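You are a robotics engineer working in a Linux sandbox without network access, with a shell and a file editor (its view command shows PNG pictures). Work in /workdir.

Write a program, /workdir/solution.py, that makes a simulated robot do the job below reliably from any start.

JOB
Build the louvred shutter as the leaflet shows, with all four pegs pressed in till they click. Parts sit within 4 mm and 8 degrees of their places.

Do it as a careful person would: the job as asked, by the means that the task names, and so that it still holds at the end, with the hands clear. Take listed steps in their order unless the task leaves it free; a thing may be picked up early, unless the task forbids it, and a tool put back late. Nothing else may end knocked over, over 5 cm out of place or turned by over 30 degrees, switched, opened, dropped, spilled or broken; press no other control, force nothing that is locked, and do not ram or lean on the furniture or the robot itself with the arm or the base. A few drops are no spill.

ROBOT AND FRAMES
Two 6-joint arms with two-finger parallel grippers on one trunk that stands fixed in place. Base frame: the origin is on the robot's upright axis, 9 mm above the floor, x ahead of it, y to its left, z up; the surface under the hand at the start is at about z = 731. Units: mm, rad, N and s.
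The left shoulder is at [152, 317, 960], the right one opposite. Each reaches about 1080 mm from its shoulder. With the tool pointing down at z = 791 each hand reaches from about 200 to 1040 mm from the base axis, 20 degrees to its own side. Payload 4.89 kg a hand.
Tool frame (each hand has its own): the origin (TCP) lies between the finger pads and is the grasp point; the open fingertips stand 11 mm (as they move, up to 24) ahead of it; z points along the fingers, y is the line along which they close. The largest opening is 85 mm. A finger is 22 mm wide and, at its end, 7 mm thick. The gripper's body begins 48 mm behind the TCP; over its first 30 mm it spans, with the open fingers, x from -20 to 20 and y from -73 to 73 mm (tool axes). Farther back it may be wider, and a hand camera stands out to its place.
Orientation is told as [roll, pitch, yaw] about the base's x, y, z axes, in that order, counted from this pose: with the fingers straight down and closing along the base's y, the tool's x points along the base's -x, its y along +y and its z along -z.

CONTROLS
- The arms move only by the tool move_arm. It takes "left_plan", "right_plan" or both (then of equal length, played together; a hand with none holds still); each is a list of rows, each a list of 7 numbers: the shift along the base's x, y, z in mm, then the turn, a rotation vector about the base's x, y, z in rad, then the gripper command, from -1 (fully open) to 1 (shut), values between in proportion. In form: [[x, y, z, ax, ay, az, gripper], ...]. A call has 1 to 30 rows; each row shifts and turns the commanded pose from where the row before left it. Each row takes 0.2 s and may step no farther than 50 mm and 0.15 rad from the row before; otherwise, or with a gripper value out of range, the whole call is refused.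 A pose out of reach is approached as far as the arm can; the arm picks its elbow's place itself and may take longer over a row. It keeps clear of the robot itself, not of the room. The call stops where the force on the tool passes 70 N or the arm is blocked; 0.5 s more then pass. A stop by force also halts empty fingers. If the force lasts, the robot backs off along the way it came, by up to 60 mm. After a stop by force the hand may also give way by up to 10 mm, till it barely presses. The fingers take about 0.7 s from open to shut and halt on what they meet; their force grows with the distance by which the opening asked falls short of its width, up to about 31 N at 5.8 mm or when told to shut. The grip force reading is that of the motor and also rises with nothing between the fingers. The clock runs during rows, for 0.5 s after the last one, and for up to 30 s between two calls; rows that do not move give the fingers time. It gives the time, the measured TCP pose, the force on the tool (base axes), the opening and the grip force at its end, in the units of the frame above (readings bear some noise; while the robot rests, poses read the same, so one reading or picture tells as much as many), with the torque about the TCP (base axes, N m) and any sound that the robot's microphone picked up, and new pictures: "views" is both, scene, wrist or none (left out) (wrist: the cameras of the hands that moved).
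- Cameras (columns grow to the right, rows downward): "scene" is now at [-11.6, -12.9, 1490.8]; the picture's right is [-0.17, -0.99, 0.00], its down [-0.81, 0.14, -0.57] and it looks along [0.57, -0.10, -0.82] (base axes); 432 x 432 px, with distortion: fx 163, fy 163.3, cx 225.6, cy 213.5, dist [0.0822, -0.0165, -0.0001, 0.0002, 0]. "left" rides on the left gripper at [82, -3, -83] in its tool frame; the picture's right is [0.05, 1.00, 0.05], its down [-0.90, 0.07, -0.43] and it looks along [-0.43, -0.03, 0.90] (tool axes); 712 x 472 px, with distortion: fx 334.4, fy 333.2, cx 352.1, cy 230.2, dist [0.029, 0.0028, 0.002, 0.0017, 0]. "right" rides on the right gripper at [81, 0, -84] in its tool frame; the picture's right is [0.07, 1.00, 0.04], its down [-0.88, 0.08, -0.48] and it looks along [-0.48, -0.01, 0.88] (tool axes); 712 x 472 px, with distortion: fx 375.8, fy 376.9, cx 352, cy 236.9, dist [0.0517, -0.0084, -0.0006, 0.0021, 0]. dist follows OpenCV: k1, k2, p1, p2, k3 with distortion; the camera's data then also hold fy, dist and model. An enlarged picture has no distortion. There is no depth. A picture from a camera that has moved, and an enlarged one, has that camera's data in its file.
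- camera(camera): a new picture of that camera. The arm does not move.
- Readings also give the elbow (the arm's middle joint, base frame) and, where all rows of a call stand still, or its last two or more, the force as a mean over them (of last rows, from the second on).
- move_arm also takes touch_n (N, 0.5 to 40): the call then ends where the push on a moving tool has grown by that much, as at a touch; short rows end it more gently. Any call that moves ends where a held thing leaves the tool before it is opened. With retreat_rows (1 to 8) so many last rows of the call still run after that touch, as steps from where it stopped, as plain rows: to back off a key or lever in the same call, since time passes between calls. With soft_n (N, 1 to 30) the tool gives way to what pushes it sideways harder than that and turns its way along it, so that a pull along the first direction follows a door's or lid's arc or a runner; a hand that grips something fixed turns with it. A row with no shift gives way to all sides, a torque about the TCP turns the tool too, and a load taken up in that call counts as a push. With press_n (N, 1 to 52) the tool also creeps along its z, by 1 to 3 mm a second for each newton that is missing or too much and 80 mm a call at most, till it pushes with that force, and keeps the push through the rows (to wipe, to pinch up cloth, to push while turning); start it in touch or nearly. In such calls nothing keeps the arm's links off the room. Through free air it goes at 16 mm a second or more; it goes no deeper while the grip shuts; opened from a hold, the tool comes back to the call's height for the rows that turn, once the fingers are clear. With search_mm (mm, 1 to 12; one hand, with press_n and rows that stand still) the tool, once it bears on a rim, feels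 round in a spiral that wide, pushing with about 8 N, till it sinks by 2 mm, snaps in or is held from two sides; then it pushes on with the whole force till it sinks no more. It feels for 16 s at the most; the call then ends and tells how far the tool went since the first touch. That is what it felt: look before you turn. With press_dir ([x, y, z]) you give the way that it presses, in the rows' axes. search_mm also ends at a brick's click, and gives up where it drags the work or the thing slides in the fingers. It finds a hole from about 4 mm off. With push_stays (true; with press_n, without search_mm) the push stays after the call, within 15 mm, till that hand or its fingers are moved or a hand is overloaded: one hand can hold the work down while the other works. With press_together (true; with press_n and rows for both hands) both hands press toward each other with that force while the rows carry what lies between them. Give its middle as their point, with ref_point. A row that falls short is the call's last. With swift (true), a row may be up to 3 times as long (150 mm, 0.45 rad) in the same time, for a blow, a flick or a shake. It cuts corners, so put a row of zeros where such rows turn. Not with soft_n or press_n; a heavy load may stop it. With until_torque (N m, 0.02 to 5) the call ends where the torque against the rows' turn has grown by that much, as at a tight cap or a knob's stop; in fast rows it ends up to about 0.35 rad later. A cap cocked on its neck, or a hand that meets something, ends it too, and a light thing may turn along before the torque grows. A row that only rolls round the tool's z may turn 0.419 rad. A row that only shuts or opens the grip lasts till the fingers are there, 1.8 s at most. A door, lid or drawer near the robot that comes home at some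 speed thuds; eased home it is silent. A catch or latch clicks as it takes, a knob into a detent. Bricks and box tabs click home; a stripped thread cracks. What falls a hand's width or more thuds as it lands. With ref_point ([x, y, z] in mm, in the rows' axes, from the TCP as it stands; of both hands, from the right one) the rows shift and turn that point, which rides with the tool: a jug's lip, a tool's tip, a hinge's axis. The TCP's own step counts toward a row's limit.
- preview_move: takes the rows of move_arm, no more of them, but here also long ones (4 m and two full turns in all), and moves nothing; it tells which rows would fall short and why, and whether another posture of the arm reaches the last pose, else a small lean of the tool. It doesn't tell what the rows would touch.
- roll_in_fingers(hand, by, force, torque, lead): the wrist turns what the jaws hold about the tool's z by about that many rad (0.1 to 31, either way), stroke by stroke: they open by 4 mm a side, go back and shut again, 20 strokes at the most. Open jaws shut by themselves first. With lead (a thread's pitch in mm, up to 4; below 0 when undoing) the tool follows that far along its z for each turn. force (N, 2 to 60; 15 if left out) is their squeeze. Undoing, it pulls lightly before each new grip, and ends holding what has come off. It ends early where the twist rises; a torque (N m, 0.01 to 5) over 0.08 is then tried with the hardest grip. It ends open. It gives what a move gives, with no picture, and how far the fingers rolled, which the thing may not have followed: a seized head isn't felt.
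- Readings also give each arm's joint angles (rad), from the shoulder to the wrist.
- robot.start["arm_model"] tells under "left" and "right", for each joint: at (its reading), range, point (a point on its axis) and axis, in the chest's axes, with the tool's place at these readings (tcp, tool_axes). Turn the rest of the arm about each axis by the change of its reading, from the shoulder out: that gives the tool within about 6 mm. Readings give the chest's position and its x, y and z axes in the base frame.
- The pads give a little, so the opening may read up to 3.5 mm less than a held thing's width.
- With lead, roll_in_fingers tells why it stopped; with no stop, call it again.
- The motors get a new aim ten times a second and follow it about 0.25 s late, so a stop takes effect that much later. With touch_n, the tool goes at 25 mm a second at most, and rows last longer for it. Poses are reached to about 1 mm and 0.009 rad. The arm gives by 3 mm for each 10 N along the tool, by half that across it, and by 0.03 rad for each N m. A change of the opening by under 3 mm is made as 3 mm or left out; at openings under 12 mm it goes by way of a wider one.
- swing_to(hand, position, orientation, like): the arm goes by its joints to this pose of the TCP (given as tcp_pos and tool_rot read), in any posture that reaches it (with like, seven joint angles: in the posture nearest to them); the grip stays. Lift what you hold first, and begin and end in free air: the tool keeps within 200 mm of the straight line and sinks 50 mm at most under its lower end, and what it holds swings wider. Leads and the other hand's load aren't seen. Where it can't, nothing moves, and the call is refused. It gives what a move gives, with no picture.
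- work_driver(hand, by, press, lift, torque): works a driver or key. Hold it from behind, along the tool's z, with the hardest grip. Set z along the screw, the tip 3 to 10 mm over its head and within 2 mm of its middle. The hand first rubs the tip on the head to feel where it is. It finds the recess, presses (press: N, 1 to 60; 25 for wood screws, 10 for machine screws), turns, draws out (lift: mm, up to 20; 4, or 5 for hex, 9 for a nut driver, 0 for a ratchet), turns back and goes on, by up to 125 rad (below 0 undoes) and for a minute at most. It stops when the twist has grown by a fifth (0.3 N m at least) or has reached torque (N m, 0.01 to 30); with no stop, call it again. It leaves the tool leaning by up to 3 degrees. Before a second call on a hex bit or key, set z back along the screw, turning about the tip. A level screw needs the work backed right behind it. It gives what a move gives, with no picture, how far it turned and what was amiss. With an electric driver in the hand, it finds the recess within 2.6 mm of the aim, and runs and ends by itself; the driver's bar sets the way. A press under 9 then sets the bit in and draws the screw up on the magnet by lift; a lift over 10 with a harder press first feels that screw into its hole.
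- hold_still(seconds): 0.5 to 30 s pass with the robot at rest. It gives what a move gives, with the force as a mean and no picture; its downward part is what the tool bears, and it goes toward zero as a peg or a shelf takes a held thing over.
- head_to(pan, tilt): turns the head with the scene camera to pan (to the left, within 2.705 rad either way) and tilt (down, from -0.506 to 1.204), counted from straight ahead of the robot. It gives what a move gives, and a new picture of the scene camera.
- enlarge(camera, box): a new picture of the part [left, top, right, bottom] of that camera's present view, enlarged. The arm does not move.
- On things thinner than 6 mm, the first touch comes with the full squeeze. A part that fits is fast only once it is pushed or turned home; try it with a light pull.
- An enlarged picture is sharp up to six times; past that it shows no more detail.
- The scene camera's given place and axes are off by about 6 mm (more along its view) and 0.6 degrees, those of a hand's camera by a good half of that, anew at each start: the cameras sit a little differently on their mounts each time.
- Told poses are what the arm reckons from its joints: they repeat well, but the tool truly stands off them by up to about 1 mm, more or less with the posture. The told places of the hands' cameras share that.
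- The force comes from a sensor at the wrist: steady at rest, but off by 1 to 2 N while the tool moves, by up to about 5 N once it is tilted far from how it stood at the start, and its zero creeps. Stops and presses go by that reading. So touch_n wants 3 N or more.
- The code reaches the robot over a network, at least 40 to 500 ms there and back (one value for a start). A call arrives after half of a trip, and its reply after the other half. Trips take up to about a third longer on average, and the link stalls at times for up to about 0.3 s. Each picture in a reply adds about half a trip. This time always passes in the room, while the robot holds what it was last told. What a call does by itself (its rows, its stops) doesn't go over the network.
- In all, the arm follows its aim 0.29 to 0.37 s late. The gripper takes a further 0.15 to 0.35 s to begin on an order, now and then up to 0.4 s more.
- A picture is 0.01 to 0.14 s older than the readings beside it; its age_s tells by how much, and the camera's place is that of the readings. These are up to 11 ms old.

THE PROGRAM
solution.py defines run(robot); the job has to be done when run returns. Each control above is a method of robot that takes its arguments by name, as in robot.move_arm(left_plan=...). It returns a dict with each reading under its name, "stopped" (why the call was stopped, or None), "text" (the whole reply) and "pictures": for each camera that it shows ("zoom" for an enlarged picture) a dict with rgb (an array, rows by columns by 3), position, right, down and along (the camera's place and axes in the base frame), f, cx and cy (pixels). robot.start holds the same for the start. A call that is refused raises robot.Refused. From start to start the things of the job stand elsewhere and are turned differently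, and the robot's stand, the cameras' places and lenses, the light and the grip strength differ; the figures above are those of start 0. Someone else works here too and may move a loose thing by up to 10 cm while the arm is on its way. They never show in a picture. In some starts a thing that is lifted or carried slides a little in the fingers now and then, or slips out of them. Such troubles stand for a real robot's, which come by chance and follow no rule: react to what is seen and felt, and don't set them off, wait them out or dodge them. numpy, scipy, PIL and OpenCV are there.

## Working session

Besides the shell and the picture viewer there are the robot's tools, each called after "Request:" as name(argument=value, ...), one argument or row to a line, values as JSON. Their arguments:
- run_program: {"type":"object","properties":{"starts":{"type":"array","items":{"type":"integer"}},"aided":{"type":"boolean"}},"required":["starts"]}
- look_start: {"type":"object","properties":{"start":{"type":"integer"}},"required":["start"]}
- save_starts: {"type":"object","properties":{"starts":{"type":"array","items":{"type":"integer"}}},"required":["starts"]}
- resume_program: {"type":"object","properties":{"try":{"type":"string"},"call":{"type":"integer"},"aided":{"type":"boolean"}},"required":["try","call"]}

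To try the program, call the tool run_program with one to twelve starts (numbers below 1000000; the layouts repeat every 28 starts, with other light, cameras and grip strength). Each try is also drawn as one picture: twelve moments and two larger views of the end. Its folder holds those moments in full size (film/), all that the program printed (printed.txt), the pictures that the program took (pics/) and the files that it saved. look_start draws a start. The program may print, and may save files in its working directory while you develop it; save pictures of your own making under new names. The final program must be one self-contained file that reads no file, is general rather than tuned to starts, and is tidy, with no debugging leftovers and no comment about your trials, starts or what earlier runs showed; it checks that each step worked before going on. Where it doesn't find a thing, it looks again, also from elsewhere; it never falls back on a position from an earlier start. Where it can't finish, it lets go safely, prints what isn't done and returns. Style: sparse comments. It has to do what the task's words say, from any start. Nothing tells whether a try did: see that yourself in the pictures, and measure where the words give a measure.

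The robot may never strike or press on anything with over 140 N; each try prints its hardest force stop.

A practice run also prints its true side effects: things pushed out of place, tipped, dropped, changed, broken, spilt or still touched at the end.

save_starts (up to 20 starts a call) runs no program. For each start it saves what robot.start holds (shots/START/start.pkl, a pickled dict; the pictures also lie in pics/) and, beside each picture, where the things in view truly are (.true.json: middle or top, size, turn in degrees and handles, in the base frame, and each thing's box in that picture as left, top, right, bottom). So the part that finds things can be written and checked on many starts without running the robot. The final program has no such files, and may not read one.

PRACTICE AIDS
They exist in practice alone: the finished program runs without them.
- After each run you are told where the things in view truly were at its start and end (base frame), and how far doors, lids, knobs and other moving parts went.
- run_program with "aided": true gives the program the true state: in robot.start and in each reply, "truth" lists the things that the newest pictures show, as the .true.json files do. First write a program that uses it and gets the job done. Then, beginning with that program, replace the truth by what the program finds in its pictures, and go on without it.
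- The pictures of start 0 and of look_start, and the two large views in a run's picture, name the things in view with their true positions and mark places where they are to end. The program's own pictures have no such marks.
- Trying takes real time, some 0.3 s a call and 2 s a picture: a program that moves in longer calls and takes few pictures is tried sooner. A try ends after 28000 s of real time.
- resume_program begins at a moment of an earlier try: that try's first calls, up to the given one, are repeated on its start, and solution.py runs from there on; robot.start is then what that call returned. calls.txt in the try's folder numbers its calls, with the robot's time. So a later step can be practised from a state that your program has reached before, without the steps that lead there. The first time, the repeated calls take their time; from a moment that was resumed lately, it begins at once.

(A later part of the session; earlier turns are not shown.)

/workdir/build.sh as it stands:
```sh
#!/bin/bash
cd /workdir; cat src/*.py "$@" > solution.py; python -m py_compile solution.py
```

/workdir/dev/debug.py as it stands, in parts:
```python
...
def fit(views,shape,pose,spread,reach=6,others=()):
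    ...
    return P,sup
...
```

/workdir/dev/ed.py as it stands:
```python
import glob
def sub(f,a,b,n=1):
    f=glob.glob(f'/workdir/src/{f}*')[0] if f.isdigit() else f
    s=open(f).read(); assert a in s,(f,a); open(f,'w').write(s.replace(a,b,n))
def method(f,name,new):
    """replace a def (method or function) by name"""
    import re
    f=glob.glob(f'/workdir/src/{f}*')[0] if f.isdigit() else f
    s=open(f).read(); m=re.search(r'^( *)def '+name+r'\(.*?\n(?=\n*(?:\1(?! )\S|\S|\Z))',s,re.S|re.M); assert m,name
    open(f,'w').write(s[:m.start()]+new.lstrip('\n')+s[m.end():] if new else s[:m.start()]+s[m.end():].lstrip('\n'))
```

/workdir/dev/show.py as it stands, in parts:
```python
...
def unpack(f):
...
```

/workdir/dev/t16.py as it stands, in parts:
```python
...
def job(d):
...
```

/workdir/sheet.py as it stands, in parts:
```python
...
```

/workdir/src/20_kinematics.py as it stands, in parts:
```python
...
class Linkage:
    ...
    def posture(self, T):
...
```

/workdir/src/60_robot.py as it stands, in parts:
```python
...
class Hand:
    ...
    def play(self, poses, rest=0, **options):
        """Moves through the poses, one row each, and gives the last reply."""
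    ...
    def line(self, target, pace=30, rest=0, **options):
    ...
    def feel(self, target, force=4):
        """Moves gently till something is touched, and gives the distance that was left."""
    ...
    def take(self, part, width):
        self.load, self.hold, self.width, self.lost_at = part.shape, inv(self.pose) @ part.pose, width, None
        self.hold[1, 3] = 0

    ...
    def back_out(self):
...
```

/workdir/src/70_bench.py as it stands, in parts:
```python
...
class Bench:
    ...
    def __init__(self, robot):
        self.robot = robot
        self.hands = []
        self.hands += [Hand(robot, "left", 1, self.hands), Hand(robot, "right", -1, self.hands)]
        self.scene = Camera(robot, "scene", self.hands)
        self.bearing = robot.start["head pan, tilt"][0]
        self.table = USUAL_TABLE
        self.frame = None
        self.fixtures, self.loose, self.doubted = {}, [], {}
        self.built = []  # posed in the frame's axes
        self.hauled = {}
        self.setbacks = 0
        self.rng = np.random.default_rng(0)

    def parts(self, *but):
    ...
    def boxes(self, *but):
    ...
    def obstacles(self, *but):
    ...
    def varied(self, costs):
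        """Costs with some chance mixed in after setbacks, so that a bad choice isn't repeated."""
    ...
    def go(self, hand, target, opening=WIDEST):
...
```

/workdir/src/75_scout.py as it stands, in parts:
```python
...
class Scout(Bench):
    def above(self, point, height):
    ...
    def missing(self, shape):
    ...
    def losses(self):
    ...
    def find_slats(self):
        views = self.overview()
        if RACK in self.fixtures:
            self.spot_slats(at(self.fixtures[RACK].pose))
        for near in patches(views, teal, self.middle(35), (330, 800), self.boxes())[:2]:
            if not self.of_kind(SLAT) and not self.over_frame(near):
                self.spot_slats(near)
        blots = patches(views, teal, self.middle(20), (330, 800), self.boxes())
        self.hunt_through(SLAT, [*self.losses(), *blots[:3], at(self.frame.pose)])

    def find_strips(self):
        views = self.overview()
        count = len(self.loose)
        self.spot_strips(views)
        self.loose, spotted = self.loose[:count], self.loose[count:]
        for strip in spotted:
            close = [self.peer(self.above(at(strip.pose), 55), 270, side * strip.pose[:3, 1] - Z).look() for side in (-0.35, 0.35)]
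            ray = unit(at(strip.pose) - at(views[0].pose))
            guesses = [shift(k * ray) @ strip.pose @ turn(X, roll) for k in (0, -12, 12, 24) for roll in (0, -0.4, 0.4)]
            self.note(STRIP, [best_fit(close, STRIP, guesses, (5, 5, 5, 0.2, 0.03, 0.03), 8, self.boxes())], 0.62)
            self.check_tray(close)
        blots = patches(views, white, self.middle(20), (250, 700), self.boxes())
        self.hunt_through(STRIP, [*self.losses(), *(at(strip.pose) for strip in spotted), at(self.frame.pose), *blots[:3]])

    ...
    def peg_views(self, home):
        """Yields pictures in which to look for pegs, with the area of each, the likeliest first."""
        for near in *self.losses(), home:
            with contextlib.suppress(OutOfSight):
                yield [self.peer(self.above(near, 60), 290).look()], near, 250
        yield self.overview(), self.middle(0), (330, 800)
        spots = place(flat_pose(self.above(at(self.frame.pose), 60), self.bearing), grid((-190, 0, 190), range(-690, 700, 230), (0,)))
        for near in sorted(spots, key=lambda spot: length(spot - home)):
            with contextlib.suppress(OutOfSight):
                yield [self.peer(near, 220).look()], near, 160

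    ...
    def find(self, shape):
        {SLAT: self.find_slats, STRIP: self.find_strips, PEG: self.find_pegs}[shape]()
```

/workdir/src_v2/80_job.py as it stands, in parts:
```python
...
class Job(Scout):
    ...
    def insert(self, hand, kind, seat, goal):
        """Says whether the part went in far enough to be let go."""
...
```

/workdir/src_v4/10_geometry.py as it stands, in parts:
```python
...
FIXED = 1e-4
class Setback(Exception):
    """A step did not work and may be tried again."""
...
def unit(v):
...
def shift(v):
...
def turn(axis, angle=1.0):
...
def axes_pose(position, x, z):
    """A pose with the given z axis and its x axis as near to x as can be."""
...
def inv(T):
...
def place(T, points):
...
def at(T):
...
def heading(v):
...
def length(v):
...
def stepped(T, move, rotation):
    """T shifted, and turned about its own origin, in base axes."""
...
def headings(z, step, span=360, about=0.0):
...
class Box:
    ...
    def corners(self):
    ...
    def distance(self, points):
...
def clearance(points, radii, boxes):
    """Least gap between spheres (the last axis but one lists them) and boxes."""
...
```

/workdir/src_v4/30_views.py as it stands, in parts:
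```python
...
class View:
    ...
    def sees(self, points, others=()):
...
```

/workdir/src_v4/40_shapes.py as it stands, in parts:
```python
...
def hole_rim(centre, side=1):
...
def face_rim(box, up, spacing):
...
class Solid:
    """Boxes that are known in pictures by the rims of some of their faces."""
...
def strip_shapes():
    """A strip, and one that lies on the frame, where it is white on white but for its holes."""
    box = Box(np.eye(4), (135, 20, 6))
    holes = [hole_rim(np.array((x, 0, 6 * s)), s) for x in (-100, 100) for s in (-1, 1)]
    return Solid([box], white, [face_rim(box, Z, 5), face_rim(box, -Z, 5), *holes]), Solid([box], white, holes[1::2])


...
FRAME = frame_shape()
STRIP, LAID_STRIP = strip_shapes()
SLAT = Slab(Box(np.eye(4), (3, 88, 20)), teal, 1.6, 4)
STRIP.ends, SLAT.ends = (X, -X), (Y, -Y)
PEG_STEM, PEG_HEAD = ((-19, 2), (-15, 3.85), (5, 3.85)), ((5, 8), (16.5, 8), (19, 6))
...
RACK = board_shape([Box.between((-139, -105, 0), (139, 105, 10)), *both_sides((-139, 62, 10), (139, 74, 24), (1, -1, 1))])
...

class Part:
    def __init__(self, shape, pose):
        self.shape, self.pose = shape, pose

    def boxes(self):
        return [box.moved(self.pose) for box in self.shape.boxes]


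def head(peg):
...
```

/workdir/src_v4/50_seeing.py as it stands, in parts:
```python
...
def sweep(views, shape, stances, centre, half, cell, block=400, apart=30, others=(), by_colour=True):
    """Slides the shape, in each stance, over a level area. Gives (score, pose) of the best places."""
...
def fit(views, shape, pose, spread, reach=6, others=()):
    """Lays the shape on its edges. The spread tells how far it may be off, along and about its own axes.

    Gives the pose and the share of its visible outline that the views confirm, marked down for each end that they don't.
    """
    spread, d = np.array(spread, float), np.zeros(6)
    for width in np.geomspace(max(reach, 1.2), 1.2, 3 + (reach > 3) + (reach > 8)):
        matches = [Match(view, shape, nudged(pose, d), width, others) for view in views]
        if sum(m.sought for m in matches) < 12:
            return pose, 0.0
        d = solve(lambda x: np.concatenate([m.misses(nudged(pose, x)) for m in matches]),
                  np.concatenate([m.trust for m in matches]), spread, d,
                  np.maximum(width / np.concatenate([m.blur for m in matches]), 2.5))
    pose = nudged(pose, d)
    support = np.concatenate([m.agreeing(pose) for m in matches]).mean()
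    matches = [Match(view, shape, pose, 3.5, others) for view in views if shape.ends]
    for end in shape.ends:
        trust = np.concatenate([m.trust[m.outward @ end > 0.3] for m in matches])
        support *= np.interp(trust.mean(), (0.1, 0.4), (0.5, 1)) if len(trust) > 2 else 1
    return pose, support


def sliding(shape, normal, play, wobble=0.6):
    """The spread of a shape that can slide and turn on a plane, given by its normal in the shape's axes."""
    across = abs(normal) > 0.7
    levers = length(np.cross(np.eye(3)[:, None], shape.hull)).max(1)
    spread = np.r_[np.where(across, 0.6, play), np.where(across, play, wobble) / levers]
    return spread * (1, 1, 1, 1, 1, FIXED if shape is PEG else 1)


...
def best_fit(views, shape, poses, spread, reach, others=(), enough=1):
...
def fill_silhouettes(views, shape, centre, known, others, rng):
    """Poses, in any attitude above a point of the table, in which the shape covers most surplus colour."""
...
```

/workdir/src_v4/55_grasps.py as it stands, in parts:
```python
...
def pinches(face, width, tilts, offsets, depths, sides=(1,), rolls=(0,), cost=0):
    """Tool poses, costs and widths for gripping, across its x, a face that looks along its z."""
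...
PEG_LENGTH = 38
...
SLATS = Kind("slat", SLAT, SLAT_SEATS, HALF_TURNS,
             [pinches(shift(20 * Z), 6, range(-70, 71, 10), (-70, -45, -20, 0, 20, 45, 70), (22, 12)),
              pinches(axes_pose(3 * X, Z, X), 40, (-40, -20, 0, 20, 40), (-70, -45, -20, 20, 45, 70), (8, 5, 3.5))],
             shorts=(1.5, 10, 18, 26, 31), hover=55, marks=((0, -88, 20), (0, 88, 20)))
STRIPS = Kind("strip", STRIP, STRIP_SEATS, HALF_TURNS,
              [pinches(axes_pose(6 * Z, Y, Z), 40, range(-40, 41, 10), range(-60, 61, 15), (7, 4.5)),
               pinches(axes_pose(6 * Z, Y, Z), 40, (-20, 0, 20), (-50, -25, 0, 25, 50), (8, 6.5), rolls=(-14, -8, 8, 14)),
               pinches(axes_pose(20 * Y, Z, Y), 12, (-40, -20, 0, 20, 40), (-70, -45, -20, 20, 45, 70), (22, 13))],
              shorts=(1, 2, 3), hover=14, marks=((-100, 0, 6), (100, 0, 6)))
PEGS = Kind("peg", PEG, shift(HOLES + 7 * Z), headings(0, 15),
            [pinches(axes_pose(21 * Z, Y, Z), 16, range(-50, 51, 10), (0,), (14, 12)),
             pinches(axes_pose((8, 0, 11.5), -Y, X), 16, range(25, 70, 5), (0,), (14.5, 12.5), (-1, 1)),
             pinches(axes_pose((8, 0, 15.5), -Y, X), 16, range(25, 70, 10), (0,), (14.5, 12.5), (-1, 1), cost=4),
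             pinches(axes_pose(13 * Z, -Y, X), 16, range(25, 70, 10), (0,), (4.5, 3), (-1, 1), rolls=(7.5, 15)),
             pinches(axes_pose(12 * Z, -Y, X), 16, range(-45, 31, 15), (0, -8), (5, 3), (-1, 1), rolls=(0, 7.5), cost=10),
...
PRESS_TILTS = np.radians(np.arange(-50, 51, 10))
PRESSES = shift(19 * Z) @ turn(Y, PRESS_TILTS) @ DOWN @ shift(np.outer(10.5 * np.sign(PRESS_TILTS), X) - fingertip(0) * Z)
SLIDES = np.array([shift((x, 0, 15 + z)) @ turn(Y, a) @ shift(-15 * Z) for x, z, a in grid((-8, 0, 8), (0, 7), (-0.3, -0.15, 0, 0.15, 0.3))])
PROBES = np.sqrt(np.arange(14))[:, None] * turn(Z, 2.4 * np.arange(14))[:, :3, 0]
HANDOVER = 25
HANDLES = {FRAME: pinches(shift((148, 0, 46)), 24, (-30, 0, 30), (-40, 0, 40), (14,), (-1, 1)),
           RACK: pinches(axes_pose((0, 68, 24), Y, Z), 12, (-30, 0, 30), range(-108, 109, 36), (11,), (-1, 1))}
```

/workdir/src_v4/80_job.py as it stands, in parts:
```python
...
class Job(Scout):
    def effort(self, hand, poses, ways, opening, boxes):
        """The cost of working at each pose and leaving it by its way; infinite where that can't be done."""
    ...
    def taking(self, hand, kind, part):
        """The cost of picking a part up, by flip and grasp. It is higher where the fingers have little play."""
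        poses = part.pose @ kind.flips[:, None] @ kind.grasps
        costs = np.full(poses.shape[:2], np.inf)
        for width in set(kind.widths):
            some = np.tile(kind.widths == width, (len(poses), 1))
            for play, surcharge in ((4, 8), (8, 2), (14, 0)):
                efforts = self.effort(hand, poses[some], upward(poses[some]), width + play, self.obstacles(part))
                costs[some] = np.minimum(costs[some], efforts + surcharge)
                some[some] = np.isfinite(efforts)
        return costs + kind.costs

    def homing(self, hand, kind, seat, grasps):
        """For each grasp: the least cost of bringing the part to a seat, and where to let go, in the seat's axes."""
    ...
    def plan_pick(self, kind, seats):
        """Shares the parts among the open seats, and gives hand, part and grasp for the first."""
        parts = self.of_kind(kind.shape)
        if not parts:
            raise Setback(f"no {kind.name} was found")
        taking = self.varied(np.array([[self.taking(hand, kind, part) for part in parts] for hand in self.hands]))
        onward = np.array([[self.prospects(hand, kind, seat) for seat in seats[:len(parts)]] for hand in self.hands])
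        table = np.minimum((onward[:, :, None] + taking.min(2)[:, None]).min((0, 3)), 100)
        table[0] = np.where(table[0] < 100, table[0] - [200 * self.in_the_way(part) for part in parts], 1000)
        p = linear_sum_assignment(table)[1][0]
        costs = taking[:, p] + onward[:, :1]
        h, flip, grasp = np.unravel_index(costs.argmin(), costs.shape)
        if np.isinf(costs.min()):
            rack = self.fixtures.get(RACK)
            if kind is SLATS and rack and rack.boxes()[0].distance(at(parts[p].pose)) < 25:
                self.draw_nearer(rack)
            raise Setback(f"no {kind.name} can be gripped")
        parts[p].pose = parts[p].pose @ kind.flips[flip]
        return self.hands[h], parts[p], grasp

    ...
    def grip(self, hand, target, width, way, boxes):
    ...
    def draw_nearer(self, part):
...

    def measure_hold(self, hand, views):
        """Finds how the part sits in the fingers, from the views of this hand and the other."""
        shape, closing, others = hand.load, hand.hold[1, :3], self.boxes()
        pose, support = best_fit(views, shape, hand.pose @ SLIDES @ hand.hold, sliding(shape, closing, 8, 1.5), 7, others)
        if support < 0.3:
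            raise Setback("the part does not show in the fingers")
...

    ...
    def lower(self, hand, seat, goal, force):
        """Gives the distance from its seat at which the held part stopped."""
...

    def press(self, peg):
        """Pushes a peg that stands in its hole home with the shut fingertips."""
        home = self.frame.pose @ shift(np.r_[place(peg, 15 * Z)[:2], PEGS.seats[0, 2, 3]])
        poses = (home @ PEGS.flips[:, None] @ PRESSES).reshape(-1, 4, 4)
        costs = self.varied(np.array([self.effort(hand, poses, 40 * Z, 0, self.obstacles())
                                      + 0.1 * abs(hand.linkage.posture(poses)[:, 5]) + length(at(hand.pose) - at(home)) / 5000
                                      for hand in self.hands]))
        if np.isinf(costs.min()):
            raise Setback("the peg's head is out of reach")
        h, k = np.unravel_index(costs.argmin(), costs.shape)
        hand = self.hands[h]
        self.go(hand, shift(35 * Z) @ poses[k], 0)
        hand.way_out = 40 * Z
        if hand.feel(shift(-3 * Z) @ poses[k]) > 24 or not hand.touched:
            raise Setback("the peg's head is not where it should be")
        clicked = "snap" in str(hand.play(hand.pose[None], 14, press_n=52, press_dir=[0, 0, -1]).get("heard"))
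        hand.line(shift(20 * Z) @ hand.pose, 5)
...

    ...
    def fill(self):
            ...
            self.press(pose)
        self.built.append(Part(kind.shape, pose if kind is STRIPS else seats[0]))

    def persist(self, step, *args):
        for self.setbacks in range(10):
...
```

View /workdir/v/a.png

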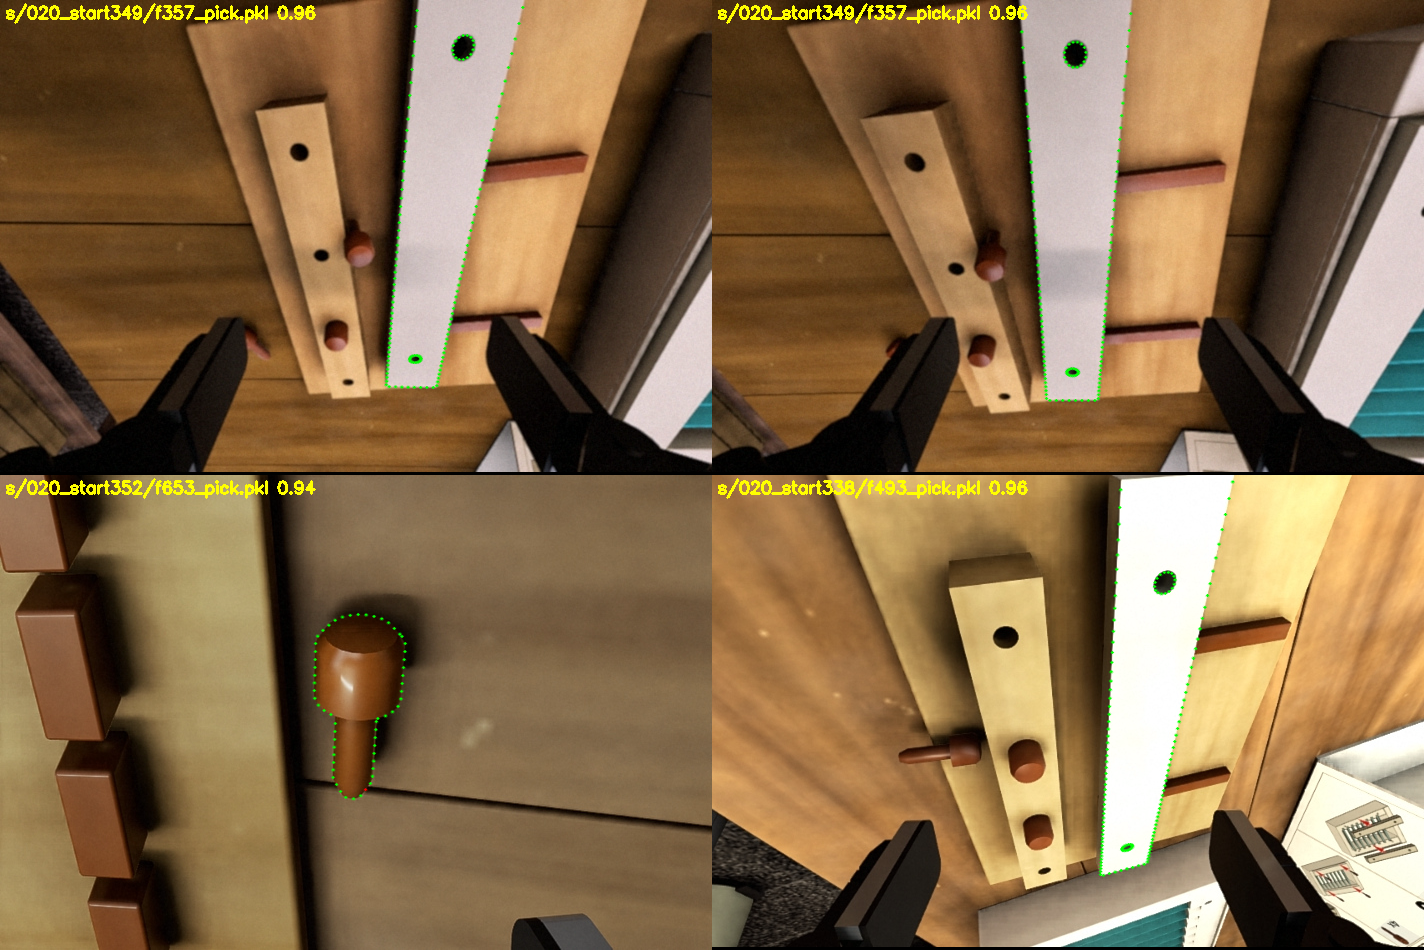

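```bash
cd /workdir && python3 - <<'EOF'
import sys; sys.path.insert(0,'dev')
from ed import *
# shapes
sub('40','''    """A strip, and one that lies on the frame, where it is white on white but for its holes."""
    box = Box(np.eye(4), (135, 20, 6))
    holes = [hole_rim(np.array((x, 0, 6 * s)), s) for x in (-100, 100) for s in (-1, 1)]
    return Solid([box], white, [face_rim(box, Z, 5), face_rim(box, -Z, 5), *holes]), Solid([box], white, holes[1::2])
''','''    """A strip that lies flat, one on edge, and one on the frame, where it is white on white but for its holes."""
    box = Box(np.eye(4), (135, 20, 6))
    holes = [hole_rim(np.array((x, 0, 6 * s)), s) for x in (-100, 100) for s in (-1, 1)]
    faces = [face_rim(box, up, 5) for up in (Z, -Z, Y, -Y)]
    return (Solid([box], white, rims) for rims in (faces[:2] + holes, faces + holes, holes[1::2]))
''')
sub('40','STRIP, LAID_STRIP = strip_shapes()','STRIP, STRIP_ON_EDGE, LAID_STRIP = strip_shapes()')
sub('40','STRIP.ends, SLAT.ends = (X, -X), (Y, -Y)','STRIP.ends, STRIP_ON_EDGE.ends, SLAT.ends = (X, -X), (X, -X), (Y, -Y)')
sub('50','''    spread, d = np.array(spread, float), np.zeros(6)
''','''    spread, d = np.array(spread, float), np.zeros(6)
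    shape = STRIP_ON_EDGE if shape is STRIP and abs(pose[2, 1]) > 0.8 else shape
''')
sub('50','''def sliding(shape, normal, play, wobble=0.6):''','''def sliding(shape, normal, play, wobble=0.6, rise=0.6):''')
sub('50','np.where(across, 0.6, play)','np.where(across, rise, play)')
method('75','stray','''    def rested(self, views, shape, pose, support, others):
        """The pose of a slat or strip made level on the nearest surface, if the views allow that."""
        normal = np.round(0.7 * pose[2, :3])
        if length(pose[2, :3] - normal) > 0.3:
            return pose
        rise = min(self.table + SURFACES + abs(normal) @ shape.boxes[0].half - pose[2, 3], key=abs)
        level = stepped(pose, rise * Z, np.cross(pose[:3, :3] @ normal, Z))
        level, level_support = fit(views, shape, level, sliding(shape, normal, 3, FIXED, FIXED), 4, others)
        return level if level_support > 0.88 * support else pose

    def stray(self, views, shape, near):
        """The pose of a slat or strip that lies near a place in any way, or None."""
        others = self.boxes()
        known = [box for part in self.parts() if part.shape.colour is shape.colour for box in part.boxes()]
        guesses = fill_silhouettes(views, shape, self.above(near, 0), known, others, self.rng)
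        flat, on_edge = turn(shape.ends[0], (np.pi / 2, 0) if shape is SLAT else (0, np.pi / 2))
        for (height, stance), view in itertools.product(((6, flat), (26, flat), (48, flat), (20, on_edge)), views[::2]):
            hits = sweep([view], STRIP_ON_EDGE if shape is STRIP and stance is on_edge else shape,
                         headings(self.table + height, 3, 180) @ stance, self.above(near, height), 150, 4, 300, 25, others)
            guesses += [pose for _, pose in hits[:1]]
        found = sorted((fit(views, shape, pose, (5, 5, 5, 0.1, 0.1, 0.1), 9, others) for pose in guesses), key=lambda f: -f[1])
        for pose, support in found:
            hull = place(pose, shape.hull)
            if support > 0.4 and np.mean([view.sees(hull, others) for view in views]) > 0.25 \\
                    and clearance(hull[None], np.zeros(len(hull)), self.obstacles())[0] > (-14 if shape is SLAT else -3):
                return self.rested(views, shape, pose, support, others)
        return None
''')
sub('40','''

class Part:''','''SURFACES = np.array((0, 10, 18, 24, 50))


class Part:''')
EOF
./build.sh dev/debug.py; sed -n 1,60p dev/data.py; grep -n SURFACES -B3 -A3 src/40*; for s in 336 338 340 341 342 344 345 350 351 352; do echo $s $(ls runs/020_start$s/*stray.pkl 2>/dev/null| wc -l); done; ls runs/01[678]*/*stray.pkl | wc -l
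```

```text
import sys,os,glob,json,pickle
os.chdir('/workdir'); sys.path.insert(0,'/workdir')
from sheet import sheet
for f in sorted(glob.glob('src/*.py')): exec(compile(open(f).read(),f,'exec'))
np.set_printoptions(precision=2,suppress=True,linewidth=200)
STARTS=[s for s in range(112,140) if s not in(124,138)]
def pic(f):
    d=json.load(open(f[:-4]+'.json')); d['rgb']=cv2.imread(f)[:,:,::-1]
    return d
def load(s):
    r=[x for x in glob.glob(f'runs/0*_start{s}') if int(x[5:8])<=10][0]
    meta,truth=pickle.load(open(r+'/meta.pkl','rb'))
    fs=sorted(glob.glob(r+'/pics/*.png'))[3:]
    fs=fs[:len(meta)]
    vs=[]
    for f,m in zip(fs,meta):
        v=View(pic(f)); v.label=m['label'].split()[0]; v.T=m['T']; v.file=f
        v.cam=m['cam'] if m['cam']!='zoom' else (m['label'].split()+['scene'])[1]
        if v.cam!='scene': v.blinds=[b.moved(m['T'][v.cam]) for b in hand_boxes(85)]
        vs.append(v)
    return vs,truth
def bgr(v): return np.clip(v.image[:,:,::-1],0,255).astype(np.uint8).copy()
def draw(im,v,shape,pose,col=(0,0,255),others=()):
    e=shape.outline(place(inv(pose),at(v.pose))); P=place(pose,e[:,0]); P=P[v.sees(P,others)]
    for p in v.project(P): cv2.circle(im,tuple((p*16).round().astype(int).tolist()),12,col,-1,cv2.LINE_AA,4)
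    return im
def tpose(t,z=None): return flat_pose([*t['centre'][:2],t['centre'][2] if z is None else z],np.radians(t['yaw']))
def dyaw(A,B,m=360): return (np.degrees(heading(A[:3,0])-heading(B[:3,0]))+m/2)%m-m/2
def loadc(s):
    vs,tr=load(s); c=pickle.load(open('dev/cal.pkl','rb'))[s]
    for v in vs: v.pose=nudged(v.told,c[v.cam])
    return vs,tr,c['Fleft']
def yaws(z,step,span=360,about=0): return flat_pose((0,0,z),about+np.radians(np.arange(-span/2,span/2,step)))
def drawm(im,v,shape,P,others=(),reach=1.2,k=1,o=(0,0)):
    m=Match(v,shape,P,reach,others); ok=m.trust*np.exp(-(m.misses(P)/2)**2)
    for p,g in zip(v.project(place(P,m.points)),ok): cv2.circle(im,tuple((((p-o+.5)*k-.5)*16).round().astype(int).tolist()),14,(0,255,0) if g>.5 else (0,0,255),-1,cv2.LINE_AA,4)
    return im
150-RACK = board_shape([Box.between((-139, -105, 0), (139, 105, 10)), *both_sides((-139, 62, 10), (139, 74, 24), (1, -1, 1))])
151-TRAY = board_shape([Box.between((-100, -145, 0), (100, 145, 10)), Box.between((40, -110, 10), (70, 110, 36)),
152-                    *both_sides((-85, 53, 10), (15, 63, 18), (1, -1, 1))], grid((55,), (-90, -30, 30, 90), (36,)))
153:SURFACES = np.array((0, 10, 18, 24, 50))
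154-
155-
156-class Part:
336 0
338 6
340 6
341 21
342 8
344 5
345 55
350 0
351 24
352 5
18
```

```bash
cd /workdir && cat > dev/t19.py <<'EOF'
"""stray on dumps"""
import sys; sys.path.insert(0,'/workdir/dev')
from t16 import *
def one(f):
    d=unpack(f); j=job(d); t0=time.time(); info=[]
    r=j.rested
    def rested(views,shape,pose,support,others):
        P=r(views,shape,pose,support,others); info.append(f"sup {support:.2f} free z {pose[2,3]-j.table:.1f} n {pose[2,:3]} "+('SNAP %.2f'%fit(views,shape,P,np.full(6,1e-4),1.2,others)[1] if P is not pose else '')); return P
    j.rested=rested
    P=j.stray(d['views'],d['shape'],at(d['pose']))
    c=[t for t in d['truth'] or [] if t['name'].endswith(d['name'].lower()) and all(length(at(p.pose)-t['centre'])>8 for p in d['parts'])]
    if P is None: return f"{f[5:-10]} none {[(round(length((t['centre']-at(d['pose']))[:2])),t['tilt']) for t in c]}"
    t=min(c,key=lambda t:length(at(P)-t['centre']),default=None)
    return f"{f[5:-10]} {d['name']} {info[0]} "+(f"err {(at(P)-t['centre']).round(1)} ft {(np.array(t['foot_top_z'])-j.table).round()} tilt {t['tilt']}" if t else 'NO TRUTH')
if __name__=='__main__':
    from multiprocessing import Pool
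    for r in Pool(2).imap(one,sys.argv[1:]): print(r,flush=True)
EOF
export OMP_NUM_THREADS=1 OPENBLAS_NUM_THREADS=1; time python3 dev/t19.py $(ls runs/020_start{338,340,342,344,352}/*stray.pkl) $(ls runs/020_start341/*stray.pkl | awk 'NR%2==1') $(ls runs/020_start351/*stray.pkl | head -5) $(ls runs/020_start345/f[2-7]??_stray.pkl) | cut -c7-
```

```text
art338/f095 SLAT sup 0.54 free z 30.1 n [-0.01  0.   -1.  ] SNAP 0.53 err [ 0.1  0.4 -1. ] ft [11. 51.] tilt 0
art338/f174 SLAT sup 0.89 free z 27.4 n [ 0.95 -0.1  -0.28]  err [-0.3 -0.2 -0.7] ft [10. 45.] tilt 73
art338/f207 SLAT sup 0.73 free z 29.0 n [0.91 0.11 0.4 ]  err [ 0.9 -0.7  0.9] ft [10. 45.] tilt 73
art338/f294 SLAT sup 0.92 free z 27.5 n [-0.96  0.1  -0.26]  err [-0.5  0.7 -0.5] ft [10. 45.] tilt 73
art338/f319 SLAT sup 0.95 free z 27.7 n [-0.96  0.1  -0.27]  err [-0.2  0.7 -0.4] ft [10. 45.] tilt 73
art338/f377 SLAT sup 0.79 free z 24.8 n [-0.98 -0.13  0.14]  err [ 0.5 -0.   0.8] ft [11. 37.] tilt 90
art340/f163 SLAT sup 0.82 free z 29.3 n [-0.02 -0.    1.  ] SNAP 0.74 err [-0.1 -0.4  1.5] ft [ 9. 49.] tilt 0
art340/f217 SLAT sup 0.88 free z 29.3 n [-0.   -0.01  1.  ] SNAP 0.83 err [ 0.1 -0.4  1.5] ft [ 9. 49.] tilt 0
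art340/f275 none [(215, 0), (209, 0)]
art340/f285 SLAT sup 0.86 free z 30.2 n [ 0. -0.  1.] SNAP 0.86 err [ 1.1 -0.3  1.5] ft [ 9. 49.] tilt 0
art340/f321 none [(237, 0)]
art340/f331 SLAT sup 0.79 free z 44.3 n [ 0.  0. -1.] SNAP 0.79 err [ 0.6 -0.9  1.5] ft [23. 63.] tilt 0
art342/f074 SLAT sup 0.87 free z 29.5 n [-0.1   0.01 -0.99]  err [-0.1  0.  -0.6] ft [10. 50.] tilt 6
art342/f105 SLAT sup 0.46 free z 47.9 n [-1.    0.   -0.01]  err [ 14.6 -45.   17.8] ft [10. 50.] tilt 6
art342/f115 SLAT sup 0.74 free z 20.8 n [0.11 0.01 0.99]  err [-0.7  0.5 -9.2] ft [10. 50.] tilt 6
art342/f294 SLAT sup 0.69 free z 27.4 n [-0.99 -0.01 -0.1 ] SNAP 0.65 err [ 0.3  0.2 -0.1] ft [24. 30.] tilt 90
art342/f351 SLAT sup 0.75 free z 42.3 n [ 0.76  0.33 -0.56]  err [-0.4  0.6  0.2] ft [-1. 84.] tilt 57
art342/f398 none [(234, 90)]
art342/f408 SLAT sup 0.76 free z 26.9 n [ 1.   -0.   -0.01] SNAP 0.76 err [ 0.1 -0.1 -0.1] ft [24. 30.] tilt 90
art342/f531 STRIP sup 0.79 free z 51.4 n [-0.02  0.02 -1.  ]  err [-0.2 -0.3  0.4] ft [42. 60.] tilt 1
art344/f138 SLAT sup 0.73 free z 27.0 n [-1.   -0.   -0.03] SNAP 0.72 err [ 0.6 -0.1  0.1] ft [24. 30.] tilt 90
art344/f173 SLAT sup 0.89 free z 31.2 n [0.96 0.01 0.27]  err [-0.1 -0.9  0.3] ft [22. 40.] tilt 73
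art344/f227 SLAT sup 0.75 free z 27.3 n [ 1.   -0.    0.01] SNAP 0.74 err [-0.1  0.1  0.1] ft [24. 30.] tilt 90
art344/f388 STRIP sup 0.90 free z 48.2 n [0.04 0.03 1.  ]  err [-0.2  0.2  0.3] ft [36. 60.] tilt 3
art344/f423 STRIP sup 0.86 free z 41.7 n [-0.14  0.09 -0.99]  err [0.2 0.6 0.7] ft [14. 69.] tilt 10
art352/f117 SLAT sup 0.74 free z 30.9 n [-0.92 -0.   -0.39]  err [1.6 0.2 0.3] ft [22. 40.] tilt 73
art352/f229 SLAT sup 0.90 free z 31.0 n [-0.97 -0.   -0.26]  err [-0.2  0.3  0.4] ft [22. 40.] tilt 73
art352/f259 SLAT sup 0.92 free z 30.7 n [-0.97 -0.   -0.25]  err [ 0.4 -0.   0.1] ft [22. 40.] tilt 73
art352/f289 SLAT sup 0.92 free z 31.2 n [-0.98 -0.   -0.21]  err [0.3 0.1 0.6] ft [22. 40.] tilt 73
art352/f346 SLAT sup 0.73 free z 26.7 n [ 1.   -0.01  0.06] SNAP 0.70 err [ 1.1 -0.   0.4] ft [24. 30.] tilt 90
art341/f075 SLAT sup 0.68 free z 26.6 n [-1.    0.    0.05] SNAP 0.66 err [1.4 0.  0.1] ft [24. 30.] tilt 90
art341/f139 SLAT sup 0.60 free z 29.8 n [-0.02 -0.    1.  ] SNAP 0.56 err [0.8 0.4 0.1] ft [10. 50.] tilt 0
art341/f311 SLAT sup 0.72 free z 3.2 n [-0.99 -0.   -0.12] SNAP 0.66 err [1.2 0.1 0.1] ft [-0.  6.] tilt 90
art341/f358 none [(528, 90)]
art341/f425 none [(513, 90)]
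art341/f467 none [(496, 90)]
art341/f510 SLAT sup 0.68 free z 3.4 n [ 0.99  0.   -0.11] SNAP 0.67 err [0.4 0.1 0.1] ft [-0.  6.] tilt 90
art341/f553 SLAT sup 0.87 free z 3.2 n [-1.    0.    0.06] SNAP 0.82 err [ 0.5 -0.1  0.1] ft [-0.  6.] tilt 90
art341/f595 SLAT sup 0.79 free z 3.3 n [-1.    0.01  0.  ] SNAP 0.76 err [0.9 0.2 0.1] ft [-0.  6.] tilt 90
art341/f659 SLAT sup 0.76 free z 4.4 n [-0.99 -0.01 -0.14]  err [0.9 1.  1.5] ft [-0.  6.] tilt 90
art341/f723 SLAT sup 0.75 free z 3.4 n [-0.99 -0.01 -0.13]  err [1.3 1.4 0.5] ft [-0.  6.] tilt 90
art351/f075 SLAT sup 0.76 free z 30.7 n [-0.88  0.    0.47]  err [-0.2 -0.2 -0.9] ft [23. 40.] tilt 73
art351/f215 SLAT sup 0.77 free z 31.3 n [-0.89  0.    0.46]  err [-0.3 -0.3 -0.3] ft [23. 40.] tilt 73
art351/f245 SLAT sup 0.73 free z 31.6 n [ 0.9  -0.   -0.44]  err [-0.7  0.1 -0. ] ft [23. 40.] tilt 73
art351/f299 SLAT sup 0.87 free z 10.8 n [-1.    0.   -0.09] SNAP 0.77 err [-59.9 399.3 -18.6] ft [23. 40.] tilt 73
art351/f310 SLAT sup 0.81 free z 30.4 n [-0.99 -0.    0.15]  err [ 1.5  0.8 -1.2] ft [23. 40.] tilt 73
art345/f230 SLAT sup 0.87 free z 39.2 n [-0.59 -0.21 -0.78]  err [-1.3 -1.2 -0.9] ft [ 4. 76.] tilt 39
art345/f287 SLAT sup 0.78 free z 25.9 n [-0.98 -0.15 -0.14]  err [-0.8 -0.5 -0.2] ft [ 9. 43.] tilt 88
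art345/f321 SLAT sup 0.85 free z 2.3 n [-1.    0.02  0.03]  err [ 0.4 -2.1  0.2] ft [-1.  5.] tilt 90
art345/f348 SLAT sup 0.79 free z 2.5 n [-0.99 -0.01  0.13]  err [ 0.7 -1.   0.4] ft [-1.  5.] tilt 90
art345/f403 none [(500, 90)]
art345/f413 SLAT sup 0.76 free z 2.0 n [ 1.   -0.01 -0.07] SNAP 0.69 err [ 0.4 -1.5  0.9] ft [-1.  5.] tilt 90
art345/f447 none [(482, 90)]
art345/f458 SLAT sup 0.85 free z 2.3 n [ 1.   -0.01  0.08] SNAP 0.80 err [-0.6 -1.3  0.9] ft [-1.  5.] tilt 90
art345/f521 none [(484, 90)]
art345/f531 SLAT sup 0.80 free z 1.9 n [-1.   -0.01  0.09] SNAP 0.70 err [-0.5 -1.9  0.9] ft [-1.  5.] tilt 90
art345/f554 none [(483, 90)]
art345/f564 SLAT sup 0.79 free z 1.4 n [-1.    0.01  0.  ] SNAP 0.70 err [-0.5 -2.   0.9] ft [-1.  5.] tilt 90
art345/f692 STRIP sup 0.65 free z 24.7 n [0.03 0.89 0.46]  err [-0.3  0.3  0.6] ft [-1. 49.] tilt 119
art345/f702 none [(175, 119)]
art345/f712 none [(443, 119)]
art345/f723 none [(312, 119)]
art345/f733 none [(873, 119)]
art345/f752 STRIP sup 0.65 free z 24.6 n [ 0.03 -0.88 -0.47]  err [-0.3  0.3  0.5] ft [-1. 49.] tilt 119
art345/f762 none [(174, 119)]
art345/f772 none [(443, 119)]
art345/f783 none [(311, 119)]
art345/f793 none [(874, 119)]
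real	3m50.695s
user	7m20.827s
sys	0m10.304s
```

```bash
cd /workdir && python3 - <<'EOF'
import sys; sys.path.insert(0,'dev')
from ed import *
method('75','rested','''    def rested(self, views, shape, pose, support, others):
        """The pose of a slat or strip made level on the nearest surface, if the views allow that."""
        normal = np.round(0.7 * pose[2, :3])
        rise = min(self.table + SURFACES + abs(normal) @ shape.boxes[0].half - pose[2, 3], key=abs)
        if length(pose[2, :3] - normal) > 0.2 or abs(rise) > 2.5 or abs(pose[2, :3] @ shape.ends[0]) > 0.04:
            return pose
        level = stepped(pose, rise * Z, np.cross(pose[:3, :3] @ normal, Z))
        level, level_support = fit(views, shape, level, sliding(shape, normal, 3, FIXED, FIXED), 4, others)
        return level if level_support > 0.75 * support else pose
''')
method('75','losses','''    def losses(self, shape):
        """Where parts that are now missed were let fall or last seen."""
        known = [at(part.pose) for part in self.parts() if part.shape is shape]
        unmatched = [at(part.pose) for part in self.doubted.get(shape, ()) if all(length(at(part.pose) - spot) > 10 for spot in known)]
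        return [hand.lost_at for hand in self.hands if hand.lost_at is not None] + unmatched
''')
sub('75','[*self.losses(), *blots[:3]','[*self.losses(SLAT), *blots[:3]')
sub('75','[*self.losses(), *(at(strip.pose)','[*self.losses(STRIP), *(at(strip.pose)')
sub('75','for near in *self.losses(), home:','for near in *(hand.lost_at for hand in self.hands if hand.lost_at is not None), home:')
sub('75','''PEG: self.find_pegs}[shape]()
''','''PEG: self.find_pegs}[shape]()
        for hand in self.hands if self.missing(shape) <= 0 else ():
            hand.lost_at = None
''')
sub('60','''        self.load, self.hold, self.width, self.lost_at = part.shape, inv(self.pose) @ part.pose, width, None
''','''        self.load, self.hold, self.width = part.shape, inv(self.pose) @ part.pose, width
''')
sub('55','''              pinches(axes_pose(3 * X, Z, X), 40, (-40, -20, 0, 20, 40), (-70, -45, -20, 20, 45, 70), (8, 5, 3.5))],''',
'''              pinches(axes_pose(3 * X, Z, X), 40, (0,), (-78, -60, -40, -20, 20, 40, 60, 78), (10, 7.5, 5.4)),
              pinches(axes_pose(3 * X, Z, X), 40, (-40, -20, 20, 40), (-78, -50, -20, 20, 50, 78), (14, 10))],''')
sub('55','''(-50, -25, 0, 25, 50), (8, 6.5), rolls=(-14, -8, 8, 14)),
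               pinches(axes_pose(20 * Y, Z, Y), 12, (-40, -20, 0, 20, 40), (-70, -45, -20, 20, 45, 70), (22, 13))],''',
'''(-50, -25, 0, 25, 50), (12, 9.5), rolls=(-14, -8, 8, 14)),
               pinches(axes_pose(6 * Z, Y, Z), 40, (-40, -20, 0, 20, 40), (-124, -105, -82, 82, 105, 124), (11,), cost=10),
               pinches(axes_pose(20 * Y, Z, Y), 12, (-40, -20, 0, 20, 40), (-122, -70, -45, -20, 20, 45, 70, 122), (22, 13))],''')
sub('55','''HANDOVER = 25
''','''DRAGS = np.concatenate([far * headings(0, 45)[:, :3, 0] for far in (12, 25, 45, 75, 110)])
HANDOVER = 25
''')
sub('70','''        self.hauled = {}
''','''        self.hauled = {}
        self.grips = []  # those tried since the last part went home
''')
sub('80','''        return costs + kind.costs

''','''        for grip in self.grips:
            near, alike = length(at(poses) - at(grip)) / 30, length(poses[..., :3, 2] - grip[:3, 2]) / 0.2
            costs += np.exp(-near ** 2) * (3 + 8 * np.exp(-alike ** 2))
        return costs + kind.costs

''')
sub('80','''            rack = self.fixtures.get(RACK)
            if kind is SLATS and rack and rack.boxes()[0].distance(at(parts[p].pose)) < 25:
                self.draw_nearer(rack)
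            raise''','''            rack = self.fixtures.get(RACK)
            racked = kind is SLATS and rack and rack.boxes()[0].distance(at(parts[p].pose)) < 36
            if (racked and abs(parts[p].pose[2, 2]) > 0.9 or not self.drag(kind, parts[p])) and racked:
                self.draw_nearer(rack)
            raise''')
sub('80','''    def measure_hold(self, hand, views):''','''    def fingertips_on(self, points, move, boxes):
        """The hand and pose that best bring the shut fingertips down on one of some points, to go on by a move."""
        poses = (shift(points)[:, None, None] @ PEGS.flips[:, None] @ PRESSES).reshape(-1, 4, 4)
        costs = self.varied(np.array([sum(self.effort(hand, shift(k * move) @ poses, 40 * Z, 0, boxes) for k in (0, 1)) / 2
                                      + 0.1 * abs(hand.linkage.posture(poses)[:, 5]) + length(at(hand.pose) - points[0]) / 5000
                                      for hand in self.hands]))
        h, k = np.unravel_index(costs.argmin(), costs.shape)
        return (self.hands[h], poses[k]) if np.isfinite(costs.min()) else (None, None)

    def drag(self, kind, part):
        """Draws a part that can't be gripped to where it can, with the fingertips on its top. Tells whether it did."""
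        start, boxes = part.pose, self.obstacles(part)
        hull = place(start, kind.shape.hull)
        moves = DRAGS @ turn(Z, -heading(start[:3, :3] @ np.subtract(*kind.marks)))[:3, :3]
        room = clearance(hull + (np.linspace(0, 1, 8)[:, None, None] * moves)[:, :, None], np.zeros(len(hull)), boxes)
        surely_table = cv2.convexHull(np.concatenate([box.corners() for box in self.boxes()])[:, :2].astype(np.float32))
        middles = [head(start)] if kind is PEGS else place(start, np.outer((0, 0.4, -0.4), np.subtract(*kind.marks) / 2))
        tops = np.array([middle + Z * np.argmax([box.distance(middle + z * Z) > 0 for z in range(40)])
                         for middle in middles for box in part.boxes()[-1:]])
        for move in moves[room.min(0) > min(room[0, 0], 0) - 2.5]:
            part.pose = shift(move) @ start
            if cv2.pointPolygonTest(surely_table, at(part.pose)[:2].tolist(), False) > 0 \\
                    and min(self.taking(hand, kind, part).min() for hand in self.hands) < 40:
                hand, pose = self.fingertips_on(tops, move, boxes)
                if hand:
                    self.go(hand, shift(35 * Z) @ pose, 0)
                    hand.way_out = 50 * Z
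                    hand.feel(shift(-15 * Z) @ pose)
                    hand.line(shift(move + 5 * unit(move)) @ hand.pose, 5, press_n=6, press_dir=[0, 0, -1])
                    return True
        part.pose = start
        return False

    def measure_hold(self, hand, views):''')
sub('55','PRESSES = shift(19 * Z) @ turn(Y, PRESS_TILTS)','PRESSES = turn(Y, PRESS_TILTS)')
method('80','press','''    def press(self, peg):
        """Pushes a peg that stands in its hole home with the shut fingertips."""
        top = place(self.frame.pose, np.r_[place(peg, 15 * Z)[:2], PEGS.seats[0, 2, 3] + PEG_LENGTH / 2])
        hand, pose = self.fingertips_on(top[None], 0 * Z, self.obstacles())
        if not hand:
            raise Setback("the peg's head is out of reach")
        self.go(hand, shift(35 * Z) @ pose, 0)
        hand.way_out = 40 * Z
        if hand.feel(shift(-3 * Z) @ pose) > 24 or not hand.touched:
            raise Setback("the peg's head is not where it should be")
        clicked = "snap" in str(hand.play(hand.pose[None], 14, press_n=52, press_dir=[0, 0, -1]).get("heard"))
        hand.line(shift(20 * Z) @ hand.pose, 5)
        if not clicked and (not self.setbacks or hand.feel(shift(-3 * Z) @ pose) > 6):
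            raise Setback("the peg did not click")
        hand.back_out()
''')
sub('80','''        self.built.append(Part(kind.shape, pose if kind is STRIPS else seats[0]))
''','''        self.built.append(Part(kind.shape, pose if kind is STRIPS else seats[0]))
        self.grips = []
''')
EOF
cat > dev/t20.py <<'EOF'
"""free refit at pick"""
import sys; sys.path.insert(0,'/workdir/dev')
from t16 import *
for f in sys.argv[1:]:
    d=unpack(f)
    if d['sup']>.55 or d['name']=='PEG': continue
    sh=d['shape']; j=job(d)
    P,s=best_fit(d['views'],sh,[shift(z*Z)@d['pose']@shift(k*sh.ends[0]) for z in (0,8) for k in (0,-15,15)],(5,5,5,.1,.1,.1),9,d['others'])
    c=[t for t in d['truth'] if t['name'].endswith(d['name'].lower())]
    e=lambda P:min((place(inv(P),np.array(t['centre'])) for t in c),key=length,default=0*X).round(1)
    print(f[5:-9],d['name'],f"{d['sup']:.2f}",e(d['P']),f'-> {s:.2f}',e(P),P[2,:3],len(d['views']))
EOF
python3 dev/t20.py runs/0{17,18,20}*/*_pick.pkl
```

```text
017_start13/f338 STRIP 0.54 [-0.1  0.4 -1. ] -> 0.80 [ 1.6 -1.2 -9.7] [-0.01  0.08  1.  ] 1
017_start24/f077 SLAT 0.45 [-0.  -3.4  1.2] -> 0.90 [ 0.1 13.6 -8.6] [-0.    0.02  1.  ] 1
017_start24/f395 STRIP 0.38 [-1.9  1.4 -2. ] -> 0.85 [-16.2   3.2 -10.8] [-0.01 -0.13  0.99] 1
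017_start6/f161 SLAT 0.44 [ 0.4 -3.6  0.9] -> 0.91 [ 0.6 -9.   3.8] [-0.03 -0.01  1.  ] 1
018_start328/f167 SLAT 0.47 [0.3 0.5 6.6] -> 0.91 [-0.   0.1 -0.2] [-0.1  -0.09  0.99] 2
018_start328/f325 STRIP 0.12 [-0.1 -9.2 -6.6] -> 0.95 [ 0.2 -0.   1.5] [-0.    0.44  0.9 ] 2
020_start336/f371 STRIP 0.35 [-19.4  -6.7 -13.7] -> 0.95 [-0.6  0.7 -0. ] [ 0. -0.  1.] 2
020_start338/f298 SLAT 0.39 [24.5  1.5 -2.5] -> 0.41 [ -3.  -11.8   2.6] [0.32 0.01 0.95] 2
020_start338/f323 SLAT 0.53 [-0.1 19.1  1.3] -> 0.70 [-0.7  0.4  1. ] [-0.03  0.02  1.  ] 2
020_start338/f349 SLAT 0.54 [-1.8  1.4  0.4] -> 0.80 [-0.9 -1.8  0.7] [ 0.99 -0.12  0.13] 2
020_start341/f472 SLAT 0.44 [-15.9   3.3  13.2] -> 0.28 [ -9.8  -9.3 -15. ] [ 0.97 -0.24  0.02] 2
020_start342/f141 SLAT 0.43 [ 0.3 -0.8  7.7] -> 0.97 [0.1 0.3 0.2] [ 0. -0.  1.] 2
020_start342/f165 SLAT 0.50 [-2.3 -0.4  0.4] -> 0.93 [ 0.  -0.5  0.2] [-0.1  -0.    0.99] 2
020_start345/f325 SLAT 0.10 [-18.1  16.1 -27.3] -> 0.27 [-17.2   5.3 -13.7] [ 0.37 -0.    0.93] 2
020_start345/f482 SLAT 0.10 [-18.9  47.2 -27.3] -> 0.30 [-18.4  -0.3 -15. ] [ 0.31 -0.01  0.95] 2
020_start345/f498 SLAT 0.36 [ 19.    9.  -26.9] -> 0.47 [ 18.5   7.9 -20.9] [-0.01 -0.01  1.  ] 2
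020_start349/f196 SLAT 0.46 [-1.1  2.8  6.5] -> 0.88 [ 0.4  0.3 -0.9] [ 0.01 -0.1   1.  ] 2
020_start349/f217 SLAT 0.50 [-1.8  1.6  6.7] -> 0.91 [-0.7 -0.4 -0.4] [ 0.   -0.09  1.  ] 2
020_start349/f276 SLAT 0.44 [-1.3  2.3  6.5] -> 0.88 [ 0.3  0.2 -0.2] [ 0.   -0.09  1.  ] 2
020_start350/f218 SLAT 0.29 [0.5 2.6 9.4] -> 0.98 [ 0.2 -1.7 -0.4] [0.01 0.12 0.99] 2
020_start350/f234 SLAT 0.28 [ 0.8 -4.2  9.2] -> 0.98 [ 0.5 -1.1 -1. ] [0.   0.12 0.99] 2
020_start350/f250 SLAT 0.27 [ 0.5 -3.1  9.1] -> 0.98 [ 0.4 -1.9 -0.6] [0.01 0.12 0.99] 2
020_start350/f266 SLAT 0.29 [ 1.  -4.5  9.4] -> 0.98 [ 0.6 -1.6 -0.5] [0.   0.12 0.99] 2
020_start350/f282 SLAT 0.29 [ 1.  -4.   9.4] -> 0.94 [ 0.6 -4.4  0. ] [0.01 0.11 0.99] 2
020_start350/f298 SLAT 0.29 [0.6 2.8 9.2] -> 0.97 [ 0.4 -1.7 -0.6] [0.01 0.12 0.99] 2
020_start350/f314 SLAT 0.26 [0.3 1.7 9.5] -> 0.96 [ 0.4 -0.6 -1.2] [0.   0.12 0.99] 2
020_start350/f330 SLAT 0.49 [  0.7 -53.    9.5] -> 0.95 [ 0.6 -4.3 -0.1] [0.01 0.11 0.99] 2
020_start352/f293 SLAT 0.50 [ 0.6 -1.2 -0.2] -> 0.57 [-0.4 -8.3  8.7] [-0.12  0.07  0.99] 2
```

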